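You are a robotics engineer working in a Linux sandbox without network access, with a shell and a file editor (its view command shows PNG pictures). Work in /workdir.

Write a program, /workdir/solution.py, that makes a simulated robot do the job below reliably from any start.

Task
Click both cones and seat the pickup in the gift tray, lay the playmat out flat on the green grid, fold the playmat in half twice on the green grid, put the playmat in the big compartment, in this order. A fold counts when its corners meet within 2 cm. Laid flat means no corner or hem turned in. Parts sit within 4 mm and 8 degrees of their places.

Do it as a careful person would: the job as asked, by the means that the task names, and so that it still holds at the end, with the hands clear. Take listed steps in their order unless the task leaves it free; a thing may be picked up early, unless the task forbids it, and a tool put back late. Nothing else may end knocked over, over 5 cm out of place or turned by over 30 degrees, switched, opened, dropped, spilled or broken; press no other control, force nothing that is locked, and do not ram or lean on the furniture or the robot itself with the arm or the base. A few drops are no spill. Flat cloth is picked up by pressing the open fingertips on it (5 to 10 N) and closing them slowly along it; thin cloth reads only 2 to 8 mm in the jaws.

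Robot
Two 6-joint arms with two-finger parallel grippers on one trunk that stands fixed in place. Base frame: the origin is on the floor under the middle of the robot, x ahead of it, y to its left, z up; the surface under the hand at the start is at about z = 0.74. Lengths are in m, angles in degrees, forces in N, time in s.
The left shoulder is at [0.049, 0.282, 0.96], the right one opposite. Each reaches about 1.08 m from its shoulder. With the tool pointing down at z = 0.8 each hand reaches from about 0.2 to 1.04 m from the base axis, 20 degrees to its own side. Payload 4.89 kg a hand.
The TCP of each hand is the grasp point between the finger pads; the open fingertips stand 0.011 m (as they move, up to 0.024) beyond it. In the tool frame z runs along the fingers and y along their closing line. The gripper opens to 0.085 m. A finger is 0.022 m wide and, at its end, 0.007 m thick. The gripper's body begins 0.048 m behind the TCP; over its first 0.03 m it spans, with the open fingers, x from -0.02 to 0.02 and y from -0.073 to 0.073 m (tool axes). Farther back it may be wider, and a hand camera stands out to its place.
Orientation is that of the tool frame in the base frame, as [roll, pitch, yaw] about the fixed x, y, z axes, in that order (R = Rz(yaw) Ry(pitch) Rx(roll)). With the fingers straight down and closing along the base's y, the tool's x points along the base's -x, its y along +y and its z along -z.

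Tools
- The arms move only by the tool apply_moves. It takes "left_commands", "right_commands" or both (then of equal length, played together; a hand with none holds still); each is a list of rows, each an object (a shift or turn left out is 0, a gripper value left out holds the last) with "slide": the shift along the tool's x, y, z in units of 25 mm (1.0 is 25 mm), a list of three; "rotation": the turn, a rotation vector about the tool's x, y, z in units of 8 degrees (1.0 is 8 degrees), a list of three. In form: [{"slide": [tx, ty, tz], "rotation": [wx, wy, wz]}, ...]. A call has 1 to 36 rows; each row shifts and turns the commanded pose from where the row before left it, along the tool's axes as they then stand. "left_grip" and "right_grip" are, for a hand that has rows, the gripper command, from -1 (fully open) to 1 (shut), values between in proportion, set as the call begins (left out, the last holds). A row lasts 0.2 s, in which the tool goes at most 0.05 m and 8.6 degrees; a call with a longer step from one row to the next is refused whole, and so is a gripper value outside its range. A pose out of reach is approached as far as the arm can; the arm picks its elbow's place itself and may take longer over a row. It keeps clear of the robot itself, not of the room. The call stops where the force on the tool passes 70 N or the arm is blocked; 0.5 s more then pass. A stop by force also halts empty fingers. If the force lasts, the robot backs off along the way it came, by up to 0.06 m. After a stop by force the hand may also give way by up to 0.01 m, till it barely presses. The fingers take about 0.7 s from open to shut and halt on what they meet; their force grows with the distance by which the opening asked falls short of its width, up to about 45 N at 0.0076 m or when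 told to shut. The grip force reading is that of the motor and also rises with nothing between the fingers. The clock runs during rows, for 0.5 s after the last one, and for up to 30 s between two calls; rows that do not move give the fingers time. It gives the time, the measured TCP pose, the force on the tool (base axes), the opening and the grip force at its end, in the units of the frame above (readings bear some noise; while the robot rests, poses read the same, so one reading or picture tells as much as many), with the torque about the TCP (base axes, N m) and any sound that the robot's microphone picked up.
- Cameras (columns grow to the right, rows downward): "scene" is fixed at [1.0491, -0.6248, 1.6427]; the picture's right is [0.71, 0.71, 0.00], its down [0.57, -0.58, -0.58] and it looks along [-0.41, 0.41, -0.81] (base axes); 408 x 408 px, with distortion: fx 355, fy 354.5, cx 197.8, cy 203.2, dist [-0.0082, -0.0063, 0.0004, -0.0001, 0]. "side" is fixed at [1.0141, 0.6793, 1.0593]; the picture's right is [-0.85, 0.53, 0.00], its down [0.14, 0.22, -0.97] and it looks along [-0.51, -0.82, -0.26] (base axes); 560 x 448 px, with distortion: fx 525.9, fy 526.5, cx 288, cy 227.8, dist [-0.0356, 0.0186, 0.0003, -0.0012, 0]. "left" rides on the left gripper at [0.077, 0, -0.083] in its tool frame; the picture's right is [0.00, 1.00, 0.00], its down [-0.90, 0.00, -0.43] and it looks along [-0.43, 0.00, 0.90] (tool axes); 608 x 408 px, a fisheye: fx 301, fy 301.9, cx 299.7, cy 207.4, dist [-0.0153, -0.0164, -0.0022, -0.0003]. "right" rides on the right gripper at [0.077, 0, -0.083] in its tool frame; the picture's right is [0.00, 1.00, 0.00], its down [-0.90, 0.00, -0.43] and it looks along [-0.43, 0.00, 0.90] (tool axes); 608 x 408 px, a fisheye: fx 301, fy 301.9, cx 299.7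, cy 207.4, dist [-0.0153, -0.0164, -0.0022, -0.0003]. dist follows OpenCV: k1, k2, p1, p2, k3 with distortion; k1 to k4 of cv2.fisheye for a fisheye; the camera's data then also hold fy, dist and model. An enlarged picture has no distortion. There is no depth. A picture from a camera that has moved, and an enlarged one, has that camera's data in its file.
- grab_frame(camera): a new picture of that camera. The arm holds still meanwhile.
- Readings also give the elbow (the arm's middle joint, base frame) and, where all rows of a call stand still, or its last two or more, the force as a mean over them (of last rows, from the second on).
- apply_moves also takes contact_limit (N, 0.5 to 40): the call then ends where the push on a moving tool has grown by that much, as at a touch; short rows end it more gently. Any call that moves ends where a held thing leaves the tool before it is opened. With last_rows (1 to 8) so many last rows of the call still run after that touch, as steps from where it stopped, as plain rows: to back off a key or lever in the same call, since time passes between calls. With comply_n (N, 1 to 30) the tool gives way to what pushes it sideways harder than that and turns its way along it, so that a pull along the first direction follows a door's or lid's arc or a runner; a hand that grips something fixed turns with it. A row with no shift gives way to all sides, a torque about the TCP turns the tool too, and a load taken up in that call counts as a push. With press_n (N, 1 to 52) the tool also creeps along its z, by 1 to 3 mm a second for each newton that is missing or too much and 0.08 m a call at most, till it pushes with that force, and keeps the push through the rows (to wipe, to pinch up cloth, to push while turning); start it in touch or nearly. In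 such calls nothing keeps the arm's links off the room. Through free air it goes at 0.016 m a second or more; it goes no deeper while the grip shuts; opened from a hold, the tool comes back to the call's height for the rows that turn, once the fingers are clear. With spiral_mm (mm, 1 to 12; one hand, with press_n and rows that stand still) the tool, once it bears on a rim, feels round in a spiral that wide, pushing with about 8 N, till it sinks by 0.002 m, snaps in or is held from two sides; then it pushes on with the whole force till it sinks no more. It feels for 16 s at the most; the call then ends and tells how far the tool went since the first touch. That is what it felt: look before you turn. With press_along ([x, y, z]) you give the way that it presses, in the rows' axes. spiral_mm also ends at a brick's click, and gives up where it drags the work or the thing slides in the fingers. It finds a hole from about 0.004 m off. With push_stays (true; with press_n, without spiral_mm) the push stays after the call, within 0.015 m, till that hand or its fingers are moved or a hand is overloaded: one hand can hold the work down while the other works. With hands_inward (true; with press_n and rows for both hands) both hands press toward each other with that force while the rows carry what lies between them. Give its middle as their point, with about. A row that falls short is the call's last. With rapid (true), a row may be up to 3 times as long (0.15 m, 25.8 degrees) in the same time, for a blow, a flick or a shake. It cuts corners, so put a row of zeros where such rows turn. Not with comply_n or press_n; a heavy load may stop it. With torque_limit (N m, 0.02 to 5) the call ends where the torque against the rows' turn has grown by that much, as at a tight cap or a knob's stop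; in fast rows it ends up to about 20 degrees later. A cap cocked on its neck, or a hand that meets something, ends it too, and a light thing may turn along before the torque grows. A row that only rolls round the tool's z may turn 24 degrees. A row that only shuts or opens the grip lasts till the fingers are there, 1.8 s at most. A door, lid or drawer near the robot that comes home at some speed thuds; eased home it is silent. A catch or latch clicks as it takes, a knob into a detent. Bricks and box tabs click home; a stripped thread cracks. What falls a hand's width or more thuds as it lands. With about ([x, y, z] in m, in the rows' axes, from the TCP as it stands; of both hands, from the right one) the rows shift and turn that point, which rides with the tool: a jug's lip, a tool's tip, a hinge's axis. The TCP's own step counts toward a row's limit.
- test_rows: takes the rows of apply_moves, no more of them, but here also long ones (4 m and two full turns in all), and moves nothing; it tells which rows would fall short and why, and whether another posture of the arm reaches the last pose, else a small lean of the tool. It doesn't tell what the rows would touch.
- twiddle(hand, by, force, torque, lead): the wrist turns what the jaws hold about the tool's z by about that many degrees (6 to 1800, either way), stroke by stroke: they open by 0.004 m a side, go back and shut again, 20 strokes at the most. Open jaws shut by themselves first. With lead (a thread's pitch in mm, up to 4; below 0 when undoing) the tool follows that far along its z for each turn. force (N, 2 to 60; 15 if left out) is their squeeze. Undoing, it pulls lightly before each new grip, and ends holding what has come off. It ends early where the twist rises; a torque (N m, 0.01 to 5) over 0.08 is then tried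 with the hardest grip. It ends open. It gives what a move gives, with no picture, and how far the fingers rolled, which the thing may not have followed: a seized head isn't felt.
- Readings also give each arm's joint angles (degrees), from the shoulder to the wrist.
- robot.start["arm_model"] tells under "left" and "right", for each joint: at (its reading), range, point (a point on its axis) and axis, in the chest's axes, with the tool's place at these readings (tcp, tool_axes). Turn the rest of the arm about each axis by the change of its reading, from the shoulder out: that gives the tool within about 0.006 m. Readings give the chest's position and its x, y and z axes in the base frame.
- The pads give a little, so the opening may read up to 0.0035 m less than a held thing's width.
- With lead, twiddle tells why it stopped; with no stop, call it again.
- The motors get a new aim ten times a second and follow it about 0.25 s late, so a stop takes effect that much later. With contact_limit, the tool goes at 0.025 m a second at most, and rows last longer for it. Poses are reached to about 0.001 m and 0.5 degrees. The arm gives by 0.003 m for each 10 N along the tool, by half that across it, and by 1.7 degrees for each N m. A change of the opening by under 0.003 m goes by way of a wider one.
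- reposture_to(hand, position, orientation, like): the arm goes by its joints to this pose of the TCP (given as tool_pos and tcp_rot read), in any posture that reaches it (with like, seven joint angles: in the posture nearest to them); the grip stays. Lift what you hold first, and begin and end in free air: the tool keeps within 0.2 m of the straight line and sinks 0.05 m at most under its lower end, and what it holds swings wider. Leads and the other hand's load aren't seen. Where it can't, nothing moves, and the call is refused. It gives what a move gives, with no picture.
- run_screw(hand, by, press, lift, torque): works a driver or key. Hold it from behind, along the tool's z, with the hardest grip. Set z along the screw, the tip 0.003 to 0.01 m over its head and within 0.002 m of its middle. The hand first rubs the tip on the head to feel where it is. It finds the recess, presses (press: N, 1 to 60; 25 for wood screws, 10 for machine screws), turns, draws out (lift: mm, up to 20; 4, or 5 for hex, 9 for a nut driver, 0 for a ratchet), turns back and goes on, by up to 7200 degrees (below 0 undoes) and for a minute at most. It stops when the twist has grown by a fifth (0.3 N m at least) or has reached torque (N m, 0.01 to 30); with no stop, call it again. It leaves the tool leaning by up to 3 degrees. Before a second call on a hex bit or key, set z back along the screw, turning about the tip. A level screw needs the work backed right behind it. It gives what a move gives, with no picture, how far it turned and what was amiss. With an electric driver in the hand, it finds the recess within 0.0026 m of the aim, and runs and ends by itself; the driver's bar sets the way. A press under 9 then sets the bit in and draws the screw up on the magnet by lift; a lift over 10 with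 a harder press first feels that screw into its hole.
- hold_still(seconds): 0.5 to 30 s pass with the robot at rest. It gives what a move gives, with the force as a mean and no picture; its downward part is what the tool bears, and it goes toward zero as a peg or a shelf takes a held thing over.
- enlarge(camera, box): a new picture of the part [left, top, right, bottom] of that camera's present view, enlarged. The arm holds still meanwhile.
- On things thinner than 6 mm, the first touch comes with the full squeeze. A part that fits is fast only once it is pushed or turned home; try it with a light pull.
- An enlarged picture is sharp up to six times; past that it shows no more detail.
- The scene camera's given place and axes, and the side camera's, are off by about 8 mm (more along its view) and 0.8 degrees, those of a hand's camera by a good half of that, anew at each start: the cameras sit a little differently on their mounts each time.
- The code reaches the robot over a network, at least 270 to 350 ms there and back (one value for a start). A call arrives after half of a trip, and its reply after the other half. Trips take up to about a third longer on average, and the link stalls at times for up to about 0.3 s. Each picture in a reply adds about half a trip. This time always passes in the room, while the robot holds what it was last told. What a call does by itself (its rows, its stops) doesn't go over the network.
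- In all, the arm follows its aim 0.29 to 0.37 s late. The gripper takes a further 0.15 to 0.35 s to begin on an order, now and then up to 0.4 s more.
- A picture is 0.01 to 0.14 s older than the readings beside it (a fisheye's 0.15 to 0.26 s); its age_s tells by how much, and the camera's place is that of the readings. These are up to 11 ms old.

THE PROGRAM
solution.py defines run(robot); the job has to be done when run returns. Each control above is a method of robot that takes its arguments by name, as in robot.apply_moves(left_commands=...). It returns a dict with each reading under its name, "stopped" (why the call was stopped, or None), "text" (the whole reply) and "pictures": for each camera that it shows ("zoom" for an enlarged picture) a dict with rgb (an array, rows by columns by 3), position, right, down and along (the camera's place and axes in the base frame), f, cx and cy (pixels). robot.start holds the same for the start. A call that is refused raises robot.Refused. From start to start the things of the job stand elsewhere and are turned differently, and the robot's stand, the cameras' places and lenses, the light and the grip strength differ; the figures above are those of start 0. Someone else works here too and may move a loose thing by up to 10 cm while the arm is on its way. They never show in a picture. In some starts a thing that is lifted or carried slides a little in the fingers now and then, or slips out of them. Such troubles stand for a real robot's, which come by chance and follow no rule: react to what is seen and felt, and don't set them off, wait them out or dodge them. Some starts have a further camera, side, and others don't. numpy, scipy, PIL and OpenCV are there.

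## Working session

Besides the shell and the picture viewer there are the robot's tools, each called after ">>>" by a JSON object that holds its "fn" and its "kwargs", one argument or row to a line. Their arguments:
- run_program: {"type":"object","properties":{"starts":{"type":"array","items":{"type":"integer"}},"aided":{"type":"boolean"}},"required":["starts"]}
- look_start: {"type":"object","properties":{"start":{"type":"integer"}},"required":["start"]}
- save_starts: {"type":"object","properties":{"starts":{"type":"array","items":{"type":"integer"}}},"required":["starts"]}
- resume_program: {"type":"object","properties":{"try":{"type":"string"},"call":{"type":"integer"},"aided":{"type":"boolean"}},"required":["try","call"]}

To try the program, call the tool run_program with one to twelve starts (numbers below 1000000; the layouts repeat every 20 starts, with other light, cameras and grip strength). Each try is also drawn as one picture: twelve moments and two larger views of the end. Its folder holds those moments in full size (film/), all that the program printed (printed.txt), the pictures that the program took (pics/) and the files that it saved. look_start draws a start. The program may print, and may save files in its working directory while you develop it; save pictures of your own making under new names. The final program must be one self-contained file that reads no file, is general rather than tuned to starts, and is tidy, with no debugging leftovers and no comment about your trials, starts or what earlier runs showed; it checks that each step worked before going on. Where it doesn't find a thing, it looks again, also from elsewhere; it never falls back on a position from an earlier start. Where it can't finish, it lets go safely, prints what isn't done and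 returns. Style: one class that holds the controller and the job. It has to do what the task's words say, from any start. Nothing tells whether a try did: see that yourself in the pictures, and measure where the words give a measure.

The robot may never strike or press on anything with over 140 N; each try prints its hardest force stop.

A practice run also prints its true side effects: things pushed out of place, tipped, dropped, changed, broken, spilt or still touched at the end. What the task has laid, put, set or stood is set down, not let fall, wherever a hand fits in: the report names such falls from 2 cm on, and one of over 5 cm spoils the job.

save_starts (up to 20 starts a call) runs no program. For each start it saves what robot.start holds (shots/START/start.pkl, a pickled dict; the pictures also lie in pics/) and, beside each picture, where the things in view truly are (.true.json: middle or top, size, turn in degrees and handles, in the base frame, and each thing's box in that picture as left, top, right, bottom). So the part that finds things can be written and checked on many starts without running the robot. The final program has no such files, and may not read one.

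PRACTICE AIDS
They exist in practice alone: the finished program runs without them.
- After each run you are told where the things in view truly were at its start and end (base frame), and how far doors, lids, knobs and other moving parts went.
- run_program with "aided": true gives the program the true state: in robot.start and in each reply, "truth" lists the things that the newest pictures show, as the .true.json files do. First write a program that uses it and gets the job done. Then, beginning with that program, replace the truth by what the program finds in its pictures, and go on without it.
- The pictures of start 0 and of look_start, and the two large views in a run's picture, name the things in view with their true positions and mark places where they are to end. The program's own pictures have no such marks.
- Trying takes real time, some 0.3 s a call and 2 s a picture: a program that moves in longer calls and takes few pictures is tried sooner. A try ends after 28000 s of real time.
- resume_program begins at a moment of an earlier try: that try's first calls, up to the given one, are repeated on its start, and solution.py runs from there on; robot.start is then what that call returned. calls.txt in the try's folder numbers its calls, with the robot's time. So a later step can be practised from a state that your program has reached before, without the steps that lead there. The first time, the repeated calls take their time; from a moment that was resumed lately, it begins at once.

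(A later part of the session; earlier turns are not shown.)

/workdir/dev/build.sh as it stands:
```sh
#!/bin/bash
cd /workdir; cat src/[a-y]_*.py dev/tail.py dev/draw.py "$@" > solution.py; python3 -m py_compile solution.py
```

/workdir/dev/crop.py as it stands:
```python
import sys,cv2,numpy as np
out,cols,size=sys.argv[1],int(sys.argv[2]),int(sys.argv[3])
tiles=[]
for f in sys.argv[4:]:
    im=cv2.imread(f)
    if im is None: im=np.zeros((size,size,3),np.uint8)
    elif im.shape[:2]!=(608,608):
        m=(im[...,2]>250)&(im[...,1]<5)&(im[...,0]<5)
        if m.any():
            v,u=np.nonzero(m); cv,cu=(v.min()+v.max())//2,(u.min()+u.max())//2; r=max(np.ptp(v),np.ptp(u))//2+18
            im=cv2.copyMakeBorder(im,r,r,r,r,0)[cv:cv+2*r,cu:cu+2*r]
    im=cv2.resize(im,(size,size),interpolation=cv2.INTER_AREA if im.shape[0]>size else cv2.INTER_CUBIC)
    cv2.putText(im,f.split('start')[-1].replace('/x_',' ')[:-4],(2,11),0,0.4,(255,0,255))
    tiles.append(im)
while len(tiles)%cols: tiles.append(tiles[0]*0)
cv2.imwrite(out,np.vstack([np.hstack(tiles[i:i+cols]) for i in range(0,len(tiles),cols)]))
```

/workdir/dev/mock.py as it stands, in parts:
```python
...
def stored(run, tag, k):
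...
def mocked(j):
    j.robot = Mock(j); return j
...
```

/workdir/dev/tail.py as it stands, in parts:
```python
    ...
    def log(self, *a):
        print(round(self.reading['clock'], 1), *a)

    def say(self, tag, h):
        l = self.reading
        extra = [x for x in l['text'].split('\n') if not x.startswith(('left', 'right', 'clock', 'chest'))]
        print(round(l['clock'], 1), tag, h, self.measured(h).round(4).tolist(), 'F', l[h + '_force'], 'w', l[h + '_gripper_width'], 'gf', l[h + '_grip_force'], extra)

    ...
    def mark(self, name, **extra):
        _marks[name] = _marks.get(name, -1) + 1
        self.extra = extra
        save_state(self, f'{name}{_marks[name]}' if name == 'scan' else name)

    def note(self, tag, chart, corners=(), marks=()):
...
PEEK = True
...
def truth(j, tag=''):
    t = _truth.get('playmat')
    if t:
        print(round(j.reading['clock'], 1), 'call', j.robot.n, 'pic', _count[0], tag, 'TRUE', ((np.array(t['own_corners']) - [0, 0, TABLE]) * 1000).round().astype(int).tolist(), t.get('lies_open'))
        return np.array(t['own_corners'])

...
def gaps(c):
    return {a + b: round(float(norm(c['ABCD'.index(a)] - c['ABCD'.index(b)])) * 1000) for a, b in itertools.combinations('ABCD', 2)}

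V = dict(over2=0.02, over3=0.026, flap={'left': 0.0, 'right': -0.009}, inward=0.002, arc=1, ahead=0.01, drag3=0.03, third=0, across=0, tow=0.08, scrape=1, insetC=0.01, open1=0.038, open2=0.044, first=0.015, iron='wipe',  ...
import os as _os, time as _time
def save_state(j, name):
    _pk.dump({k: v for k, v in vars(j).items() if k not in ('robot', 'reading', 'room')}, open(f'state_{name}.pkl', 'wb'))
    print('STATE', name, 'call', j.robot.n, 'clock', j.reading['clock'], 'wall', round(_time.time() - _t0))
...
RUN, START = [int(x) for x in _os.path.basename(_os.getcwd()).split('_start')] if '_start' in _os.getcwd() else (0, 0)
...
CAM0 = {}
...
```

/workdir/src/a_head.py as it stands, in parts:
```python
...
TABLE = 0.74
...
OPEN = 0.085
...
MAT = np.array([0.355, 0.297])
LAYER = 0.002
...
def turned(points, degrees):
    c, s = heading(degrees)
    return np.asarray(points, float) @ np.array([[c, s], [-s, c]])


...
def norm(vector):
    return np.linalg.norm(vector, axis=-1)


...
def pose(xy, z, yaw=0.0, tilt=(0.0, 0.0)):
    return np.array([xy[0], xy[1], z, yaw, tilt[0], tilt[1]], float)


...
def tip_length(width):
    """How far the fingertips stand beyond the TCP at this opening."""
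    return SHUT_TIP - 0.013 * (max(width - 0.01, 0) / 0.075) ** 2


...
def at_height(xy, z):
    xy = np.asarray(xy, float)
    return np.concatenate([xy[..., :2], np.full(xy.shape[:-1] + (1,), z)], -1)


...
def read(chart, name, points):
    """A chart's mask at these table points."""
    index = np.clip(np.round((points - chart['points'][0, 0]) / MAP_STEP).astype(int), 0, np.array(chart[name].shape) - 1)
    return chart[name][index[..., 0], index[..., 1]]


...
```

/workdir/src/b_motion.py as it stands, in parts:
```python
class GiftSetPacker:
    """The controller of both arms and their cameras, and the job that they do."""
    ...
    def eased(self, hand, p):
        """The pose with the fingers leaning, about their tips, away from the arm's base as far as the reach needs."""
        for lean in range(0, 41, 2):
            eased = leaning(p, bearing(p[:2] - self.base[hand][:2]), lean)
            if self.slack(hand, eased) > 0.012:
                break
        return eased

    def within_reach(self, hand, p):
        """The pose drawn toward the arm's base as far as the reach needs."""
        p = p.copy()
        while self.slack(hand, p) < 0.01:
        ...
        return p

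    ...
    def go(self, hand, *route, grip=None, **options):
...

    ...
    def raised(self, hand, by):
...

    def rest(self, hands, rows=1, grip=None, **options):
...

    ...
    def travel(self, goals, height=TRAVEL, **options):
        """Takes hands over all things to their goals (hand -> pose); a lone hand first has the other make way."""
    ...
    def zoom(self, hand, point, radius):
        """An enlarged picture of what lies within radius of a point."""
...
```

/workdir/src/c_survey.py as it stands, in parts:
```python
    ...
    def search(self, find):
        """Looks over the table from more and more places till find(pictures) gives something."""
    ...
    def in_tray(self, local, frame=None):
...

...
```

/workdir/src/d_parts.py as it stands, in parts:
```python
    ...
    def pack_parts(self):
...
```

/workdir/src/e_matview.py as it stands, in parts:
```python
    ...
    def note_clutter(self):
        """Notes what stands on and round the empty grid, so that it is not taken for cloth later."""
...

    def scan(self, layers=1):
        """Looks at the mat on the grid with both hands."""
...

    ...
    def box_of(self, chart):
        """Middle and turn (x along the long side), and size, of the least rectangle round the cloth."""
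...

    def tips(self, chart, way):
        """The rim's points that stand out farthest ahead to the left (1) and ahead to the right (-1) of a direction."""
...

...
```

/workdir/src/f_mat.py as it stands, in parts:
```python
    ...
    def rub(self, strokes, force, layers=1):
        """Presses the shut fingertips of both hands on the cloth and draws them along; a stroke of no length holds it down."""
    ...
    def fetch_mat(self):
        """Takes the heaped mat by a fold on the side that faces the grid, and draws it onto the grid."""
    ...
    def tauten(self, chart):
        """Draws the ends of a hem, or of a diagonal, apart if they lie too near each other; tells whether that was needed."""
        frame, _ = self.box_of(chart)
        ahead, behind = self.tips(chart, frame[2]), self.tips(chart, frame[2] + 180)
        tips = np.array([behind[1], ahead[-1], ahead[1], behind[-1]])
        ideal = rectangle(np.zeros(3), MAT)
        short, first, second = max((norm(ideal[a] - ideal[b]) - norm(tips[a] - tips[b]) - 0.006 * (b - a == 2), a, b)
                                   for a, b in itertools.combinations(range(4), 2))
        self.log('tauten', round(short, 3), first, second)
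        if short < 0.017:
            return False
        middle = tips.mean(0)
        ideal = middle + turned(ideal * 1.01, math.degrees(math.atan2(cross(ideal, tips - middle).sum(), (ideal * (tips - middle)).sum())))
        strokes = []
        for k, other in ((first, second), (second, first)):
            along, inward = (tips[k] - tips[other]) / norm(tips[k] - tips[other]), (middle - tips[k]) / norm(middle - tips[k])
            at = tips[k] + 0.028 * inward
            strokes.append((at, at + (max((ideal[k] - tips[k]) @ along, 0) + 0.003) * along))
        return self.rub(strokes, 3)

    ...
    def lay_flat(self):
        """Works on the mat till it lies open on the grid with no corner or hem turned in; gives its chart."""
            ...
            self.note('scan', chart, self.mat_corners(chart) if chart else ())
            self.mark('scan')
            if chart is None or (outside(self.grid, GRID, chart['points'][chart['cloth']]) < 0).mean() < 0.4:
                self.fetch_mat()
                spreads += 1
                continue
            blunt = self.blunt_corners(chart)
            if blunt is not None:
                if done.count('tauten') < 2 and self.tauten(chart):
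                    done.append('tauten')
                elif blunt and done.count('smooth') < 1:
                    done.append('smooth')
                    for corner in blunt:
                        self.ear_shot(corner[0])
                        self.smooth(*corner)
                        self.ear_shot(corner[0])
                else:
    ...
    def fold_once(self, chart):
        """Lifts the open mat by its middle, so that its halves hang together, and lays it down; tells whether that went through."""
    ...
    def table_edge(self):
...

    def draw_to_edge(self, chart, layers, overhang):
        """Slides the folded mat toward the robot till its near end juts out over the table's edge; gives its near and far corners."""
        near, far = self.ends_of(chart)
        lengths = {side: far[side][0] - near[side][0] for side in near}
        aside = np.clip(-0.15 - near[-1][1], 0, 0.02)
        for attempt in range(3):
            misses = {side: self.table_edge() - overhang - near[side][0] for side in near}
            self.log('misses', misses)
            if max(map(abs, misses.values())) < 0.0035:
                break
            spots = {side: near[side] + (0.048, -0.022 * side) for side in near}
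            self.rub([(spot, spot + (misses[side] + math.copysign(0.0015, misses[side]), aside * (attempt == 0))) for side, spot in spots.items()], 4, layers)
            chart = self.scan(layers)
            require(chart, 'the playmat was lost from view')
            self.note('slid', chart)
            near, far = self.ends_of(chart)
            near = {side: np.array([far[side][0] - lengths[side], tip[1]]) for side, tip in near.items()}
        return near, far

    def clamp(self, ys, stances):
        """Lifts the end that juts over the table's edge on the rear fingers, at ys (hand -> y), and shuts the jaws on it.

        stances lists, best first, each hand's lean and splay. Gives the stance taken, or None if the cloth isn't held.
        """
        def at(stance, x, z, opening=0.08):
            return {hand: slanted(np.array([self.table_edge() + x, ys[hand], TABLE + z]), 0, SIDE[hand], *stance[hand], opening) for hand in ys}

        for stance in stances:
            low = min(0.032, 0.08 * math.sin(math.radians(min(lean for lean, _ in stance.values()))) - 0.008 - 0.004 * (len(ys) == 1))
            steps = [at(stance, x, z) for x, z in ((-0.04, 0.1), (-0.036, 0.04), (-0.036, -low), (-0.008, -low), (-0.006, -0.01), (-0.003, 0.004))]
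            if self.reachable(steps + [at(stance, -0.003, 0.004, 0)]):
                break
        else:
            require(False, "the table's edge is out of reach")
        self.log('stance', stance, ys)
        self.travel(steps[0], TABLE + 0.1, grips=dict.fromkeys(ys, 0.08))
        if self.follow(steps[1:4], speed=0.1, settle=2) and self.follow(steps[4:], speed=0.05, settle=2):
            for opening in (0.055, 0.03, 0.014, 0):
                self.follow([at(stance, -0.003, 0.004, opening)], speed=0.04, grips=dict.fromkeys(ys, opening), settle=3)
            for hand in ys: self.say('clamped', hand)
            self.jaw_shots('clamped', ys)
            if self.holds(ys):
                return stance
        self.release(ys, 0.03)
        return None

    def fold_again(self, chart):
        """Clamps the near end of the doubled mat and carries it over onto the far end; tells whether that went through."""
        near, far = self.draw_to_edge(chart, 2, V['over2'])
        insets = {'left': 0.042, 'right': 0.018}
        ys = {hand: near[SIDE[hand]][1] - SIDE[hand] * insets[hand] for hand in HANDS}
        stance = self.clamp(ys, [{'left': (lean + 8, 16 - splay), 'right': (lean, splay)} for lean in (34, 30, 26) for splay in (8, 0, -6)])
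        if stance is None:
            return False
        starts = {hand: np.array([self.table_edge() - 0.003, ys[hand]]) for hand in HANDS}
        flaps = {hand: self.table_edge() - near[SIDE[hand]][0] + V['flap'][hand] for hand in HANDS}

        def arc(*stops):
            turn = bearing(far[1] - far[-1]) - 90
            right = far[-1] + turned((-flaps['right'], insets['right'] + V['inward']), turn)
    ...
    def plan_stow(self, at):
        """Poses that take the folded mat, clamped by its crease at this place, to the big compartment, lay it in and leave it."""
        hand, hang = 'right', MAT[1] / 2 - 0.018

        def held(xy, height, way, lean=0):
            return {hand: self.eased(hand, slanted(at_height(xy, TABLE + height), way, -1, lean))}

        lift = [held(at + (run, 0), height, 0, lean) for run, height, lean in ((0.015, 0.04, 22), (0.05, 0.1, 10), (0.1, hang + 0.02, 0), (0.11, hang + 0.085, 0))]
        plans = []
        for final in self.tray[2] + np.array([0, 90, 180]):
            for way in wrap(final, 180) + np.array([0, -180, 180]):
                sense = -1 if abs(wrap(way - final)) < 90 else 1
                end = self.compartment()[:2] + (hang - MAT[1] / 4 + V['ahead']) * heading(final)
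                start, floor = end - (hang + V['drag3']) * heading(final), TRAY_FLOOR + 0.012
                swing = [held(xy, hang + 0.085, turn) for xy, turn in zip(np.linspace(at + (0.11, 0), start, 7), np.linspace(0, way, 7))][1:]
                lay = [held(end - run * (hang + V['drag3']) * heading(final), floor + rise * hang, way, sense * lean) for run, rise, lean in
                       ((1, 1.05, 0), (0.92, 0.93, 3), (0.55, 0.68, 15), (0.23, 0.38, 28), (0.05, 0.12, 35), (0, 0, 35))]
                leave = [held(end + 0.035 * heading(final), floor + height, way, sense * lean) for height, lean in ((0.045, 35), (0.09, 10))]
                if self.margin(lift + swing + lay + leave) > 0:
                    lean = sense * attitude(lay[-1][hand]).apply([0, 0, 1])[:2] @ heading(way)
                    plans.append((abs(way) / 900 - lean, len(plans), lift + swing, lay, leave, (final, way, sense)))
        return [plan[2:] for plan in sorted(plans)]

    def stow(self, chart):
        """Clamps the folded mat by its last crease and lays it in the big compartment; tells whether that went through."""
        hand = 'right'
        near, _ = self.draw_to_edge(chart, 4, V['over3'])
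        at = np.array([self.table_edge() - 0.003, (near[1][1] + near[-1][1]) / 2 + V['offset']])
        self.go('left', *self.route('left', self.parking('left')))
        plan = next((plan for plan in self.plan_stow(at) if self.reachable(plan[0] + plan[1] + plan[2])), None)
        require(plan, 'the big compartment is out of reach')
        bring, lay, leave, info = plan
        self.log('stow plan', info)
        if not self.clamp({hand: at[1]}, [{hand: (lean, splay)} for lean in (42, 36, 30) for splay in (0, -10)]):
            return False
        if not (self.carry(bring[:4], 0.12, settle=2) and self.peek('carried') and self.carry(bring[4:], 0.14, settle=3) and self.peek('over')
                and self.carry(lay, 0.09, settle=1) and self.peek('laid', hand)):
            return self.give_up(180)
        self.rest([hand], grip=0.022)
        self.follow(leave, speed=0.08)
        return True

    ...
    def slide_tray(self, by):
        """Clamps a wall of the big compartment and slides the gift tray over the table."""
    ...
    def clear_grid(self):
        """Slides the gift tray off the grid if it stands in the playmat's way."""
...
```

>>> {"fn": "resume_program", "kwargs": {
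  "try": "041_start24",
  "call": 196,
  "aided": true
}}

```text
start 24: the program ran to its end; ended at 533 s after 81 calls; force stops 0; side effects: none; picture: runs/046_start24/film.png
truly, at the start (base frame, m): gift tray middle [0.599, -0.481, 0.76], turned -149.0 degrees; mini pickup middle [0.625, 0.15, 0.753], turned -100.0 degrees; traffic cone middle [0.472, 0.492, 0.76], turned 62.0 degrees; traffic cone middle [0.623, 0.017, 0.76], turned -91.0 degrees; playmat middle [0.78, 0.327, 0.76], its own corners [[0.709, 0.421, 0.745], [0.726, 0.243, 0.746], [0.852, 0.232, 0.778], [0.84, 0.421, 0.745]], 29% lying open; green grid top [0.6, 0.01, 0.74], turned 90.0 degrees; big compartment top [0.619, -0.514, 0.744], turned -149.0 degrees; mat tray middle [0.779, 0.33, 0.757], turned -90.0 degrees; toy tray middle [0.507, 0.379, 0.746], turned -70.0 degrees; supply switch middle [0.741, 0.67, 0.815], turned to -12.0 degrees (shut -12.0, open 12.0); red plug middle [0.545, 0.582, 0.746], turned 0.0 degrees; green plug middle [0.595, 0.607, 0.746], turned 0.0 degrees; yellow plug middle [0.445, 0.577, 0.746], turned 0.0 degrees; black plug middle [0.495, 0.625, 0.746], turned 0.0 degrees
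truly, at the end (base frame, m): gift tray middle [0.594, -0.489, 0.76], turned -151.0 degrees; mini pickup middle [0.539, -0.389, 0.775], turned -151.0 degrees; traffic cone middle [0.47, -0.427, 0.79], turned 133.0 degrees; traffic cone middle [0.607, -0.352, 0.79], turned -93.0 degrees; playmat middle [0.588, -0.519, 0.75], its own corners [[0.701, -0.563, 0.745], [0.677, -0.563, 0.745], [0.684, -0.57, 0.749], [0.694, -0.557, 0.748]], 27% lying open; green grid top [0.6, 0.01, 0.74], turned 90.0 degrees; big compartment top [0.612, -0.523, 0.744], turned -151.0 degrees; yellow plug middle [0.445, 0.577, 0.746], turned 0.0 degrees; black plug middle [0.495, 0.625, 0.746], turned 0.0 degrees; red plug middle [0.545, 0.582, 0.746], turned 0.0 degrees; toy tray middle [0.507, 0.379, 0.746], turned -70.0 degrees; green plug middle [0.595, 0.607, 0.746], turned 0.0 degrees; supply switch middle [0.741, 0.67, 0.815], turned to -12.0 degrees (shut -12.0, open 12.0)
truly, parts that move: supply switch turns from -12 (shut) to 12 (open) degrees: -12 at the start, -12 to -12 on the way, -12 at the end
```

```bash
cd /workdir; cat runs/046_start24/log.txt | cut -c1-330; ls runs/046_start24/x_*
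```

```text
381.0 misses {-1: np.float64(-0.05903728370843381), 1: np.float64(-0.050236736568517404)}
381.0 rub [[[0.467, -0.086], [0.406, -0.086]], [[0.458, 0.039], [0.406, 0.039]]] {'left': array([  4., -10.,  -1.]), 'right': array([ 4., 10.,  1.])}
391.9 rubbed left [0.4076, 0.0426, 0.7666, 4.1738, -9.9514, -1.0285] F [1.2, -0.5, 5.0] w 0.003 gf 0.0 []
391.9 rubbed right [0.4075, -0.0892, 0.7668, 4.0087, 9.8828, 0.5918] F [0.8, -0.8, 4.6] w 0.002 gf 0.0 []
396.4 call 12 pic 4 slid TRUE [[659, -135, 3], [656, -128, 1], [360, -112, 0], [367, -114, 3]] 0.51
     gaps {'AB': 8, 'AC': 300, 'AD': 293, 'BC': 296, 'BD': 289, 'CD': 8}
396.4 misses {-1: np.float64(9.370138650782733e-05), 1: np.float64(-0.002587710561370693)}
396.4 stance {'left': (42, 8), 'right': (34, 8)} {'left': np.float64(0.018987953484741353), 'right': np.float64(-0.09304264028199628)}
416.4 clamped left [0.361, 0.0221, 0.7629, -92.7682, -8.8647, -42.2405] F [0.6, 0.2, 3.4] w 0.0028 gf 38.6 []
416.4 clamped right [0.3636, -0.0968, 0.7642, 92.416, 7.9133, -33.8603] F [-0.3, -0.1, 0.4] w 0.0021 gf 38.3 []
422.3 call 25 pic 8 mid TRUE [[665, -134, 3], [661, -127, 1], [608, -127, 98], [608, -129, 95]] 0.27
     gaps {'AB': 8, 'AC': 111, 'AD': 108, 'BC': 111, 'BD': 108, 'CD': 4}
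422.3 far {1: [-3.0, -1.0], -1: [7.0, 2.0]} [ 0.6579 -0.1326]
425.5 call 28 pic 10 mid TRUE [[666, -134, 3], [661, -127, 1], [643, -127, 54], [643, -130, 52]] 0.26
     gaps {'AB': 9, 'AC': 56, 'AD': 54, 'BC': 56, 'BD': 54, 'CD': 4}
425.5 far {1: [-0.0, -2.0], -1: [0.0, -1.0]} [ 0.6645 -0.1308]
428.8 down {'left': [0.6431, -0.0, 0.7529], 'right': [0.6526, -0.1113, 0.7518]} [np.float64(34.0), np.float64(35.0)] {'left': np.float64(0.017412289438629325), 'right': np.float64(0.011093701386507846)}
428.8 down [[0.672, -0.132, 0.003], [0.667, -0.126, 0.001], [0.661, -0.128, 0.024], [0.661, -0.131, 0.021]]
     gaps {'AB': 8, 'AC': 24, 'AD': 21, 'BC': 24, 'BD': 21, 'CD': 4}
433.3 free [[0.672, -0.132, 0.003], [0.667, -0.126, 0.001], [0.665, -0.13, 0.006], [0.669, -0.131, 0.004]]
     gaps {'AB': 8, 'AC': 8, 'AD': 3, 'BC': 7, 'BD': 6, 'CD': 5}
True
437.9 call 36 pic 12 fold2 TRUE [[672, -132, 3], [667, -126, 1], [665, -130, 6], [669, -131, 4]] 0.27
     gaps {'AB': 8, 'AC': 8, 'AD': 3, 'BC': 7, 'BD': 6, 'CD': 5}
STATE fold2 call 36 clock 437.9 wall 129
({-1: array([ 0.52445455, -0.13752959]), 1: array([0.52002973, 0.03745892])}, {1: array([0.66621725, 0.0426916 ]), -1: array([ 0.66772489, -0.13080841])})
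437.9 misses {-1: np.float64(-0.17074249343275438), 1: np.float64(-0.16631767897137417)}
437.9 rub [[[0.572, -0.116], [0.4, -0.116]], [[0.568, 0.015], [0.4, 0.015]]] {'left': array([  2., -10.,  -0.]), 'right': array([ 2., 10.,  0.])}
451.4 rubbed left [0.4015, 0.0157, 0.7679, 1.7912, -10.0919, -0.4162] F [1.1, 0.1, 5.1] w 0.0028 gf 0.0 []
451.4 rubbed right [0.4011, -0.1175, 0.7698, 1.9357, 10.2076, -0.0574] F [0.5, -0.4, 3.2] w 0.0035 gf 0.1 []
456.2 call 44 pic 14 slid TRUE [[505, -137, 3], [500, -130, 1], [494, -134, 6], [499, -135, 4]] 0.26
     gaps {'AB': 9, 'AC': 12, 'AD': 6, 'BC': 9, 'BD': 6, 'CD': 5}
456.2 misses {-1: np.float64(-0.005998727346505084), 1: np.float64(-0.0010153662947909314)}
456.2 rub [[[0.408, -0.114], [0.4, -0.114]], [[0.403, -0.005], [0.4, -0.005]]] {'left': array([  3., -20.,  -1.]), 'right': array([ 3., 20.,  1.])}
465.9 rubbed left [0.4002, 0.0012, 0.7707, 2.8175, -19.8809, -0.8763] F [0.5, -0.9, 0.0] w 0.0041 gf 0.1 []
465.9 rubbed right [0.4006, -0.1212, 0.7717, 2.5471, 19.9664, 1.1947] F [0.0, 0.8, -0.1] w 0.0022 gf 0.1 []
470.6 call 52 pic 16 slid TRUE [[505, -137, 3], [500, -130, 1], [493, -135, 6], [499, -135, 4]] 0.26
     gaps {'AB': 9, 'AC': 13, 'AD': 6, 'BC': 10, 'BD': 6, 'CD': 6}
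470.6 misses {-1: np.float64(-0.006211843481602308), 1: np.float64(-0.0018037130369784604)}
470.6 rub [[[0.408, -0.114], [0.4, -0.114]], [[0.404, -0.005], [0.4, -0.005]]] {'left': array([  2., -20.,  -1.]), 'right': array([ 2., 20.,  1.])}
480.3 rubbed left [0.4004, 0.002, 0.7718, 2.1823, -20.0815, -0.8674] F [0.5, 0.0, 0.3] w 0.0021 gf 0.0 []
480.3 rubbed right [0.4013, -0.12, 0.7722, 2.2526, 19.8965, 0.4763] F [0.1, 0.2, 0.0] w 0.0041 gf 0.0 []
485.0 call 60 pic 18 slid TRUE [[505, -137, 3], [500, -130, 1], [493, -135, 6], [499, -135, 4]] 0.26
     gaps {'AB': 9, 'AC': 13, 'AD': 6, 'BC': 10, 'BD': 6, 'CD': 6}
489.4 stow plan (np.float64(211.16890600880186), np.float64(31.168906008801855), 1)
489.4 stance {'right': (42, 0)} {'right': np.float64(-0.060127709032786435)}
508.0 clamped right [0.3609, -0.0597, 0.7623, 90.1, 0.0737, -42.1999] F [0.5, -0.3, 2.4] w 0.0067 gf 31.8 []
512.6 call 73 pic 19 13_carried TRUE [[462, -117, 77], [453, -111, 91], [487, -127, 103], [489, -123, 90]] 0.1
     gaps {'AB': 18, 'AC': 37, 'AD': 31, 'BC': 39, 'BD': 38, 'CD': 14}
518.2 call 75 pic 19 14_over TRUE [[707, -527, 78], [699, -526, 93], [736, -519, 105], [736, -515, 92]] 0.1
     gaps {'AB': 17, 'AC': 40, 'AD': 34, 'BC': 40, 'BD': 39, 'CD': 14}
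523.6 laid [[0.707, -0.551, 0.005], [0.682, -0.552, 0.005], [0.688, -0.56, 0.009], [0.699, -0.546, 0.007]]
     gaps {'AB': 25, 'AC': 21, 'AD': 10, 'BC': 11, 'BD': 18, 'CD': 18}
True
532.9 call 81 pic 20 end TRUE [[701, -563, 5], [677, -563, 5], [684, -570, 9], [694, -557, 8]] 0.27
END gaps {'AB': 24, 'AC': 19, 'AD': 10, 'BC': 11, 'BD': 18, 'CD': 16} in tray [[-0.046, 0.124], [-0.025, 0.111], [-0.028, 0.121], [-0.043, 0.115]]
wall 443 Tue Dec 22 23:56:10 2026
runs/046_start24/x_01_slid.png
runs/046_start24/x_02_clamped_left.png
runs/046_start24/x_03_clamped_right.png
runs/046_start24/x_04_mid.png
runs/046_start24/x_05_mid.png
runs/046_start24/x_06_down.png
runs/046_start24/x_07_free.png
runs/046_start24/x_08_fold2.png
runs/046_start24/x_09_slid.png
runs/046_start24/x_10_slid.png
runs/046_start24/x_11_slid.png
runs/046_start24/x_12_clamped_right.png
runs/046_start24/x_13_carried.png
runs/046_start24/x_14_over.png
runs/046_start24/x_15_laid.png
runs/046_start24/x_99_end.png
```

```bash
cd /workdir/runs/046_start24; python3 ../../dev/crop.py /tmp/m.png 4 400 x_08_fold2.png x_09_slid.png x_12_clamped_right.png x_13_carried.png x_14_over.png x_15_laid.png x_99_end.png x_07_free.png
```

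```text
(no output)
```

View /tmp/m.png

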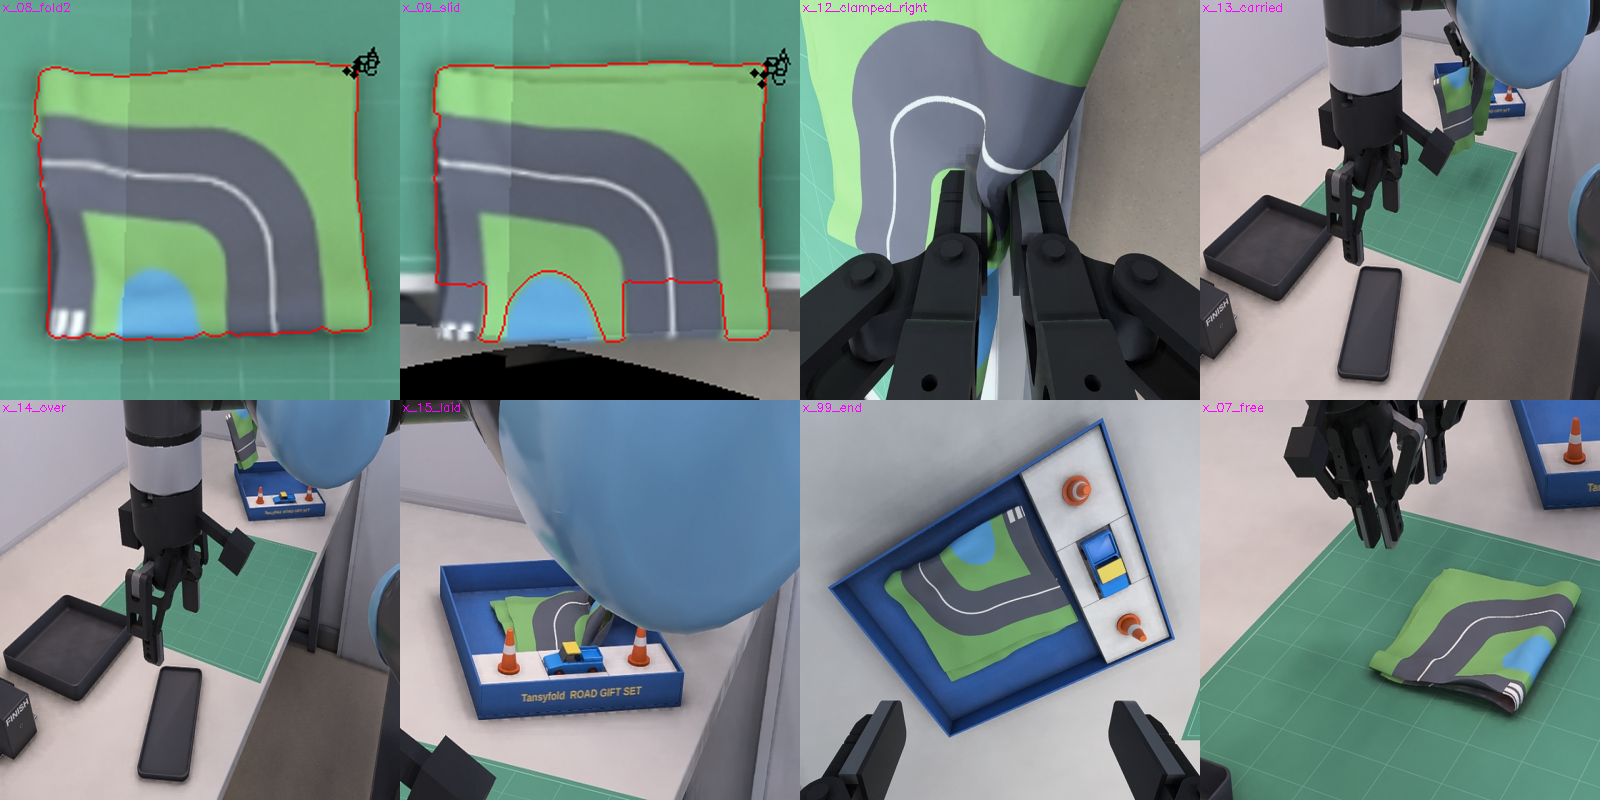

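```bash
cd /workdir/runs/046_start24; sed -n '236,252p' calls.txt | cut -c1-260
```

```text
236 451.4 s apply_moves
237 453.0 s apply_moves
238 456.2 s apply_moves
239 456.4 s grab_frame
240 456.9 s grab_frame
241 461.8 s apply_moves
242 463.1 s apply_moves
243 464.5 s apply_moves
244 465.9 s apply_moves
245 467.4 s apply_moves
246 470.6 s apply_moves
247 470.9 s grab_frame
248 471.3 s grab_frame
249 476.0 s apply_moves
250 477.6 s apply_moves
251 478.9 s apply_moves
252 480.3 s apply_moves
```

```bash
cd /workdir; cat dev/a51.py; cat > dev/a52.py <<'E'
import sys, re, glob, ast, numpy as np
for f in sorted(glob.glob(f'runs/{int(sys.argv[1]):03d}_start*/log.txt')):
    out = []
    for l in open(f):
        m = re.search(r'(\w+) TRUE (\[\[.*\]\])', l)
        if m and m.group(1) in ('scan', 'fold1'):
            c = np.array(ast.literal_eval(m.group(2)), float)
            d = lambda a, b: round(np.linalg.norm(c[a] - c[b]))
            out.append(f'[{d(0,1)} {d(2,3)} {d(1,2)} {d(0,3)} | {d(0,2)} {d(1,3)}]')
        elif ' tauten ' in l: out.append('T' + l.split('tauten')[1].strip())
        elif 'spread plan' in l: out = ['spread']
    print(f.split('/')[1], ' '.join(out))
E
python3 dev/a52.py 41
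```

```text
import re,sys,glob,ast,numpy as np
for d in sorted(glob.glob('runs/041_start*'))+sorted(glob.glob('runs/040_start*')):
    L=open(d+'/log.txt').read().split('\n')
    seq=[]
    for l in L:
        m=re.search(r'(\w+) TRUE (\[\[.*\]\]) (\S+)',l)
        if m: seq.append((m.group(1),np.array(ast.literal_eval(m.group(2)),float)))
    names=[n for n,_ in seq]
    if 'fold1' not in names or 'flat' not in names: continue
    i,k=names.index('flat'),names.index('fold1')
    f=seq[i][1]; n=np.linalg.norm
    out=f"{d[5:]} flat AC-BD {n(f[0]-f[2])-n(f[1]-f[3]):5.0f} AB-CD {n(f[0]-f[1])-n(f[2]-f[3]):4.0f}"
    for name,c in seq[i+1:k+1]:
        if name.endswith(('hang','laid','fold1')):
            u=(c[0]+c[1]-c[2]-c[3]); u/=n(u); v=np.cross([0,0,1],u)
            a,b=c[0]-c[1],c[3]-c[2]
            out+=f" | {name[-4:]} along {a@u:4.0f} {b@u:4.0f} side {a@v:4.0f} {b@v:4.0f} z {a[2]:3.0f} {b[2]:3.0f}"
    print(out)
041_start20 spread [307 333 293 286 | 436 426] T0.051 2 3 [360 334 296 284 | 465 438] T0.026 0 1 [356 357 294 288 | 470 450] [13 11 295 296 | 306 285]
041_start22 spread [307 318 294 292 | 436 420] T0.051 2 3 [360 323 297 289 | 464 434] T0.036 0 1 [353 359 295 290 | 471 450] [14 13 297 297 | 309 285]
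041_start23 spread [360 268 284 253 | 398 423] T0.045 1 2 [359 271 282 289 | 407 438] T0.049 0 1 [356 264 281 288 | 406 431] [357 265 288 285 | 406 434] [6 34 286 296 | 287 293]
041_start24 spread [339 319 294 292 | 449 432] T0.041 0 1 [339 360 295 293 | 459 454] T0.02 2 3 [360 356 294 293 | 467 458] [8 7 296 297 | 303 290]
041_start26 spread [299 340 294 286 | 437 425] T0.059 2 3 [358 346 297 281 | 468 443] T0.018 1 3 [354 356 294 295 | 459 463] [18 21 296 300 | 314 283]
041_start27 spread [315 331 293 295 | 444 430] T0.043 2 3 [356 333 297 295 | 467 440] T0.024 0 1 [353 359 297 293 | 472 453] [13 9 297 300 | 308 289]
041_start28 spread [355 346 296 287 | 463 449] T0.013 0 1 [354 355 297 293 | 468 455] T0.005 1 2 [10 11 298 295 | 306 287]
041_start29 spread [348 325 265 295 | 461 413] T0.039 1 3 [340 343 279 294 | 444 447] T0.017 0 1 [350 342 278 291 | 449 448] [356 342 283 291 | 449 456] [18 5 289 298 | 296 291]
041_start33 spread [289 339 289 294 | 429 427] T0.069 2 3 [346 350 291 292 | 461 446] T0.012 1 3 [350 350 295 292 | 461 453] T0.01 0 1 [9 7 294 297 | 301 290]
041_start36 spread [306 317 292 293 | 433 422] T0.053 2 3 [360 321 296 291 | 464 434] T0.038 0 1 [353 356 295 292 | 470 450] [352 360 295 298 | 469 458] [12 3 294 299 | 301 292]
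041_start38 spread [320 336 295 291 | 448 432] T0.039 2 3 [361 341 297 289 | 471 443] T0.018 0 1 [359 358 297 290 | 473 453] [17 10 300 298 | 308 290]
041_start39 spread [315 322 292 285 | 438 421] T0.04 2 3 [359 329 295 283 | 462 435] T0.026 0 1 [353 354 295 283 | 466 447] [17 26 296 290 | 311 275]
```

```bash
cd /workdir; python3 - <<'E'
p='src/f_mat.py'; s=open(p).read()
s=s.replace('''        short, first, second = max((norm(ideal[a] - ideal[b]) - norm(tips[a] - tips[b]) - 0.006 * (b - a == 2), a, b)
                                   for a, b in itertools.combinations(range(4), 2))
        self.log('tauten', round(short, 3), first, second)
        if short < 0.017:
            return False
''','''        short, first, second = max((norm(ideal[a] - ideal[b]) - norm(tips[a] - tips[b]) - 0.006 * (b - a == 2), a, b)
                                   for a, b in itertools.combinations(range(4), 2))
        skew = norm(tips[0] - tips[2]) - norm(tips[1] - tips[3])
        self.log('tauten', round(short, 3), first, second, round(skew, 3))
        if short < 0.017:
            if abs(skew) < 0.009:
                return False
            first, second = (1, 3) if skew > 0 else (0, 2)
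''')
s=s.replace("if done.count('tauten') < 2 and self.tauten(chart):","if done.count('tauten') < 4 and self.tauten(chart):")
s=s.replace('''    def draw_to_edge(self, chart, layers, overhang):''','''    def steer(self, at, shift, turn, layers):
        """Presses the open fingertips of one hand on the folded mat, and slides and turns it with them."""
        hand, opening = 'right', 0.07
        start = pose(at, TABLE + layers * LAYER + 0.002 + tip_length(opening), 180 * (turn < -90))
        self.travel({hand: self.eased(hand, start + [0, 0, 0.03, 0, 0, 0])}, TABLE + 0.1, grips={hand: opening}, settle=2)
        if self.go(hand, start, speed=0.07):
            self.rest([hand], 2, press_n=7)
            self.go(hand, self.aim[hand] + np.r_[shift, 0, turn, 0, 0], speed=0.05, press_n=7, settle=1)
            self.say('steered', hand)
        self.go(hand, self.raised(hand, 0.06), speed=0.12)

    def draw_to_edge(self, chart, layers, overhang):''')
s=s.replace('''            if max(map(abs, misses.values())) < 0.0035:
                break
            spots = {side: near[side] + (0.048, -0.022 * side) for side in near}
            self.rub([(spot, spot + (misses[side] + math.copysign(0.0015, misses[side]), aside * (attempt == 0))) for side, spot in spots.items()], 4, layers)
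''','''            if max(map(abs, misses.values())) < 0.0035:
                break
            spots = {side: near[side] + (0.048, -0.022 * side) for side in near}
            if layers > 2:
                mean = (misses[1] + misses[-1]) / 2
                self.steer((near[1] + near[-1]) / 2 + (0.065, 0), (mean + math.copysign(0.0015, mean), aside * (attempt == 0)),
                           math.degrees((misses[-1] - misses[1]) / norm(near[1] - near[-1])), layers)
            else:
                self.rub([(spot, spot + (misses[side] + math.copysign(0.0015, misses[side]), aside * (attempt == 0))) for side, spot in spots.items()], 4, layers)
''')
s=s.replace("def clamp(self, ys, stances):","def clamp(self, ys, overhang, stances):")
s=s.replace('''            steps = [at(stance, x, z) for x, z in ((-0.04, 0.1), (-0.036, 0.04), (-0.036, -low), (-0.008, -low), (-0.006, -0.01), (-0.003, 0.004))]''',
'''            back = -overhang - 0.016
            steps = [at(stance, x, z) for x, z in ((back - 0.004, 0.1), (back, 0.04), (back, -low), (-0.008, -low), (-0.006, -0.01), (-0.003, 0.004))]''')
s=s.replace("stance = self.clamp(ys, [{","stance = self.clamp(ys, V['over2'], [{")
s=s.replace("self.clamp({hand: at[1]}, [{","self.clamp({hand: at[1]}, V['over3'], [{")
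s=s.replace("hand, hang = 'right', MAT[1] / 2 - 0.018","hand, hang = 'right', MAT[1] / 2 - V['over3'] + 0.006")
s=s.replace('''        hand = 'right'
        near, _ = self.draw_to_edge(chart, 4, V['over3'])
''','''        hand = 'right'
        if V['twist']:
            middle = self.box_of(chart)[0][:2]
            self.steer(middle, (self.table_edge() + 0.13 - middle[0], 0), -180, 4)
            chart = self.scan(4)
            self.note('twisted', chart)
        near, _ = self.draw_to_edge(chart, 4, V['over3'])
''')
s=s.replace("start = pose(at, TABLE + layers * LAYER + 0.002 + tip_length(opening), 180 * (turn < -90))","start = pose(at, TABLE + layers * LAYER + 0.002 + tip_length(opening), 90 * (turn < -90))")
open(p,'w').write(s)
p='dev/tail.py'; s=open(p).read()
s=s.replace("V = dict(over2","V = dict(twist=0, over2")
open(p,'w').write(s)
E
cat > dev/e40.py <<'E'
ORDER = [20, 22, 23, 24, 26, 27, 28, 29, 33, 36, 38, 39]

def finish(j):
    if norm(j.home[:2] - j.tray[:2]) > 0.02:
        j.slide_tray(j.home[:2] - j.tray[:2])
    j.travel({'right': j.within_reach('right', pose(j.in_tray((0, 0.02)) - [0.05, 0], TABLE + 0.26))}, settle=1, grips={'right': OPEN})
    pic = j.zoom('right', at_height(j.in_tray((0, 0.02)), TABLE), 0.19)
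    cv2.imwrite('x_99_end.png', (pic['rgb'][..., ::-1] * 255).astype(np.uint8))
    c = truth(j, 'end')
    print('END gaps', gaps(c), 'in tray', turned(c[:, :2] - j.tray[:2], -j.tray[2]).round(3).tolist())

@logged
def run(robot):
    global CAMS, PEEK
    CAMS = list(robot.start['pictures'])
    CAM0.update(robot.start['pictures'])
    n = ORDER.index(START)
    var = [dict(twist=0, over3=0.034, offset=-0.015), dict(twist=1, over3=0.022, offset=0.015), dict(twist=0, over3=0.044, offset=-0.015), dict(twist=1, over3=0.028, offset=0.015)][n % 4]
    V.update(var)
    print('VARIANT', var)
    j = GiftSetPacker(robot)
    try:
        j.pack_parts()
    except RuntimeError as e:
        print('RIGID FAILED', e)
    save_state(j, 'rigid')
    j.home = j.tray.copy()
    j.clear_grid()
    j.note_clutter()
    j.fetch_mat()
    ch = j.lay_flat()
    truth(j, 'flat')
    if not j.fold_once(ch):
        print('FOLD FAILED'); return
    ch = j.scan(2)
    j.note('fold1', ch); j.mark('fold1')
    if not j.fold_again(ch):
        print('FOLD 2 FAILED'); return
    ch = j.scan(4)
    j.note('fold2', ch); j.mark('fold2')
    print('STOW', j.stow(ch))
    finish(j)
E
dev/build.sh dev/e40.py; cat dev/mock.py; ls dev/t2*.py dev/t3*.py 2>/dev/null
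```

```text
"""Dry run of cloth code: kinematic robot, stored charts."""
import sys, re, time, pickle, os
os.makedirs('/tmp/mock', exist_ok=True)
src = open('/workdir/solution.py').read()
exec(src)
PEEK = False
def stored(run, tag, k):
    m = list(re.finditer(r'pic (\d+) ' + tag, open(f'/workdir/runs/{run}/log.txt').read()))[k]
    n = int(m.group(1)); pics = []
    for i in (n - 1, n):
        d = pickle.load(open(f'/workdir/runs/{run}/p{i:03d}.pkl', 'rb'))
        j = GiftSetPacker.__new__(GiftSetPacker); vars(j).update(d['state']); j.reading = d['reading']
        pics.append(_dev(j, d['hand'], d['raw']))
    if getattr(j, 'clutter', None) is None: j.clutter = np.zeros((661, 701), bool)
    return j, j.chart(pics, TABLE + 0.002)
class Mock:
    Refused = RuntimeError
    def __init__(self, j):
        self.n = 0; self.r = dict(j.reading)
        self.p = {h: (j.aim[h][:3].copy(), attitude(j.aim[h])) for h in HANDS}
    def test_rows(self, **kw):
        return {'text': ''}
    def apply_moves(self, **kw):
        self.n += 1
        for h in HANDS:
            rows = kw.get(h + '_commands')
            if not rows: continue
            assert len(rows) <= 36
            p, R = self.p[h]
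            for row in rows:
                assert norm(np.array(row['slide'])) * 0.025 <= 0.05 and norm(np.array(row['rotation'])) * 8 <= 8.6, row
                p = p + R.apply(np.array(row['slide']) * 0.025); R = R * Rotation.from_rotvec(np.array(row['rotation']) * 8, degrees=True)
            stop = None
            self.p[h] = p, R
            self.r[h + '_tool_pos'] = p.tolist(); self.r[h + '_tcp_rot'] = R.as_euler('xyz', degrees=True).tolist()
            if h + '_grip' in kw: self.r[h + '_gripper_width'] = max((1 - kw[h + '_grip']) / 2 * OPEN, 0.0025)
        self.r.update(clock=self.r['clock'] + 0.2 * len(rows or kw.get('left_commands')) + 0.9, stopped=None, text='')
        return dict(self.r)
def mocked(j):
    j.robot = Mock(j); return j
os.chdir('/tmp/mock')
dev/t2.py
dev/t20.py
dev/t21.py
dev/t22.py
dev/t23.py
dev/t3.py
```

```bash
cd /workdir; cat > dev/t24.py <<'E'
exec(open('/workdir/dev/mock.py').read())
j, ch = stored('046_start24', 'fold2', 0)
mocked(j); j.scan = lambda *a: ch
V.update(twist=1, over3=0.022, offset=0.015)
print(j.stow(ch))
j, ch = stored('041_start20', 'scan', -1)
mocked(j); print(j.tauten(ch))
E
python3 dev/t24.py 2>&1 | cut -c1-200
```

```text
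453.4 steered right [0.5097, -0.0465, 0.7657, -90.0, -0.0, -0.0] F [-0.8, -0.2, -0.7] w 0.07 gf 0.1 ['']
454.9 misses {-1: np.float64(-0.16780373481144295), 1: np.float64(-0.16339247496652543)}
466.3 steered right [0.4212, -0.0505, 0.7657, -1.451, 0.0, -0.0] F [-0.8, -0.2, -0.7] w 0.07 gf 0.1 ['']
467.8 misses {-1: np.float64(-0.16780373481144295), 1: np.float64(-0.16339247496652543)}
477.8 steered right [0.4212, -0.0505, 0.7657, -1.451, 0.0, -0.0] F [-0.8, -0.2, -0.7] w 0.07 gf 0.1 ['']
479.3 misses {-1: np.float64(-0.16780373481144295), 1: np.float64(-0.16339247496652543)}
489.3 steered right [0.4212, -0.0505, 0.7657, -1.451, 0.0, -0.0] F [-0.8, -0.2, -0.7] w 0.07 gf 0.1 ['']
492.3 stow plan (np.float64(211.16890600880186), np.float64(31.168906008801855), 1)
492.3 stance {'right': (42, 0)} {'right': np.float64(-0.03553043699479025)}
509.8 clamped right [0.3607, -0.0355, 0.7618, 90.0, 0.0, -42.0] F [-0.8, -0.2, -0.7] w 0.0025 gf 0.1 ['']
True
279.8 tauten 0.009 1 3 0.02
279.8 rub [[[0.792, -0.239], [0.803, -0.247]], [[0.476, -0.008], [0.466, -0.001]]] {'left': array([54.,  0.,  0.]), 'right': array([54.,  0.,  0.])}
287.4 rubbed left [0.4662, -0.0008, 0.768, 53.8125, -0.0, -0.0] F [-0.5, -0.1, 0.2] w 0.002999999999999999 gf 0.0 ['']
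287.4 rubbed right [0.8031, -0.2473, 0.768, 53.8125, -0.0, -0.0] F [-0.3, 0.1, -0.5] w 0.002999999999999999 gf 0.0 ['']
True
```

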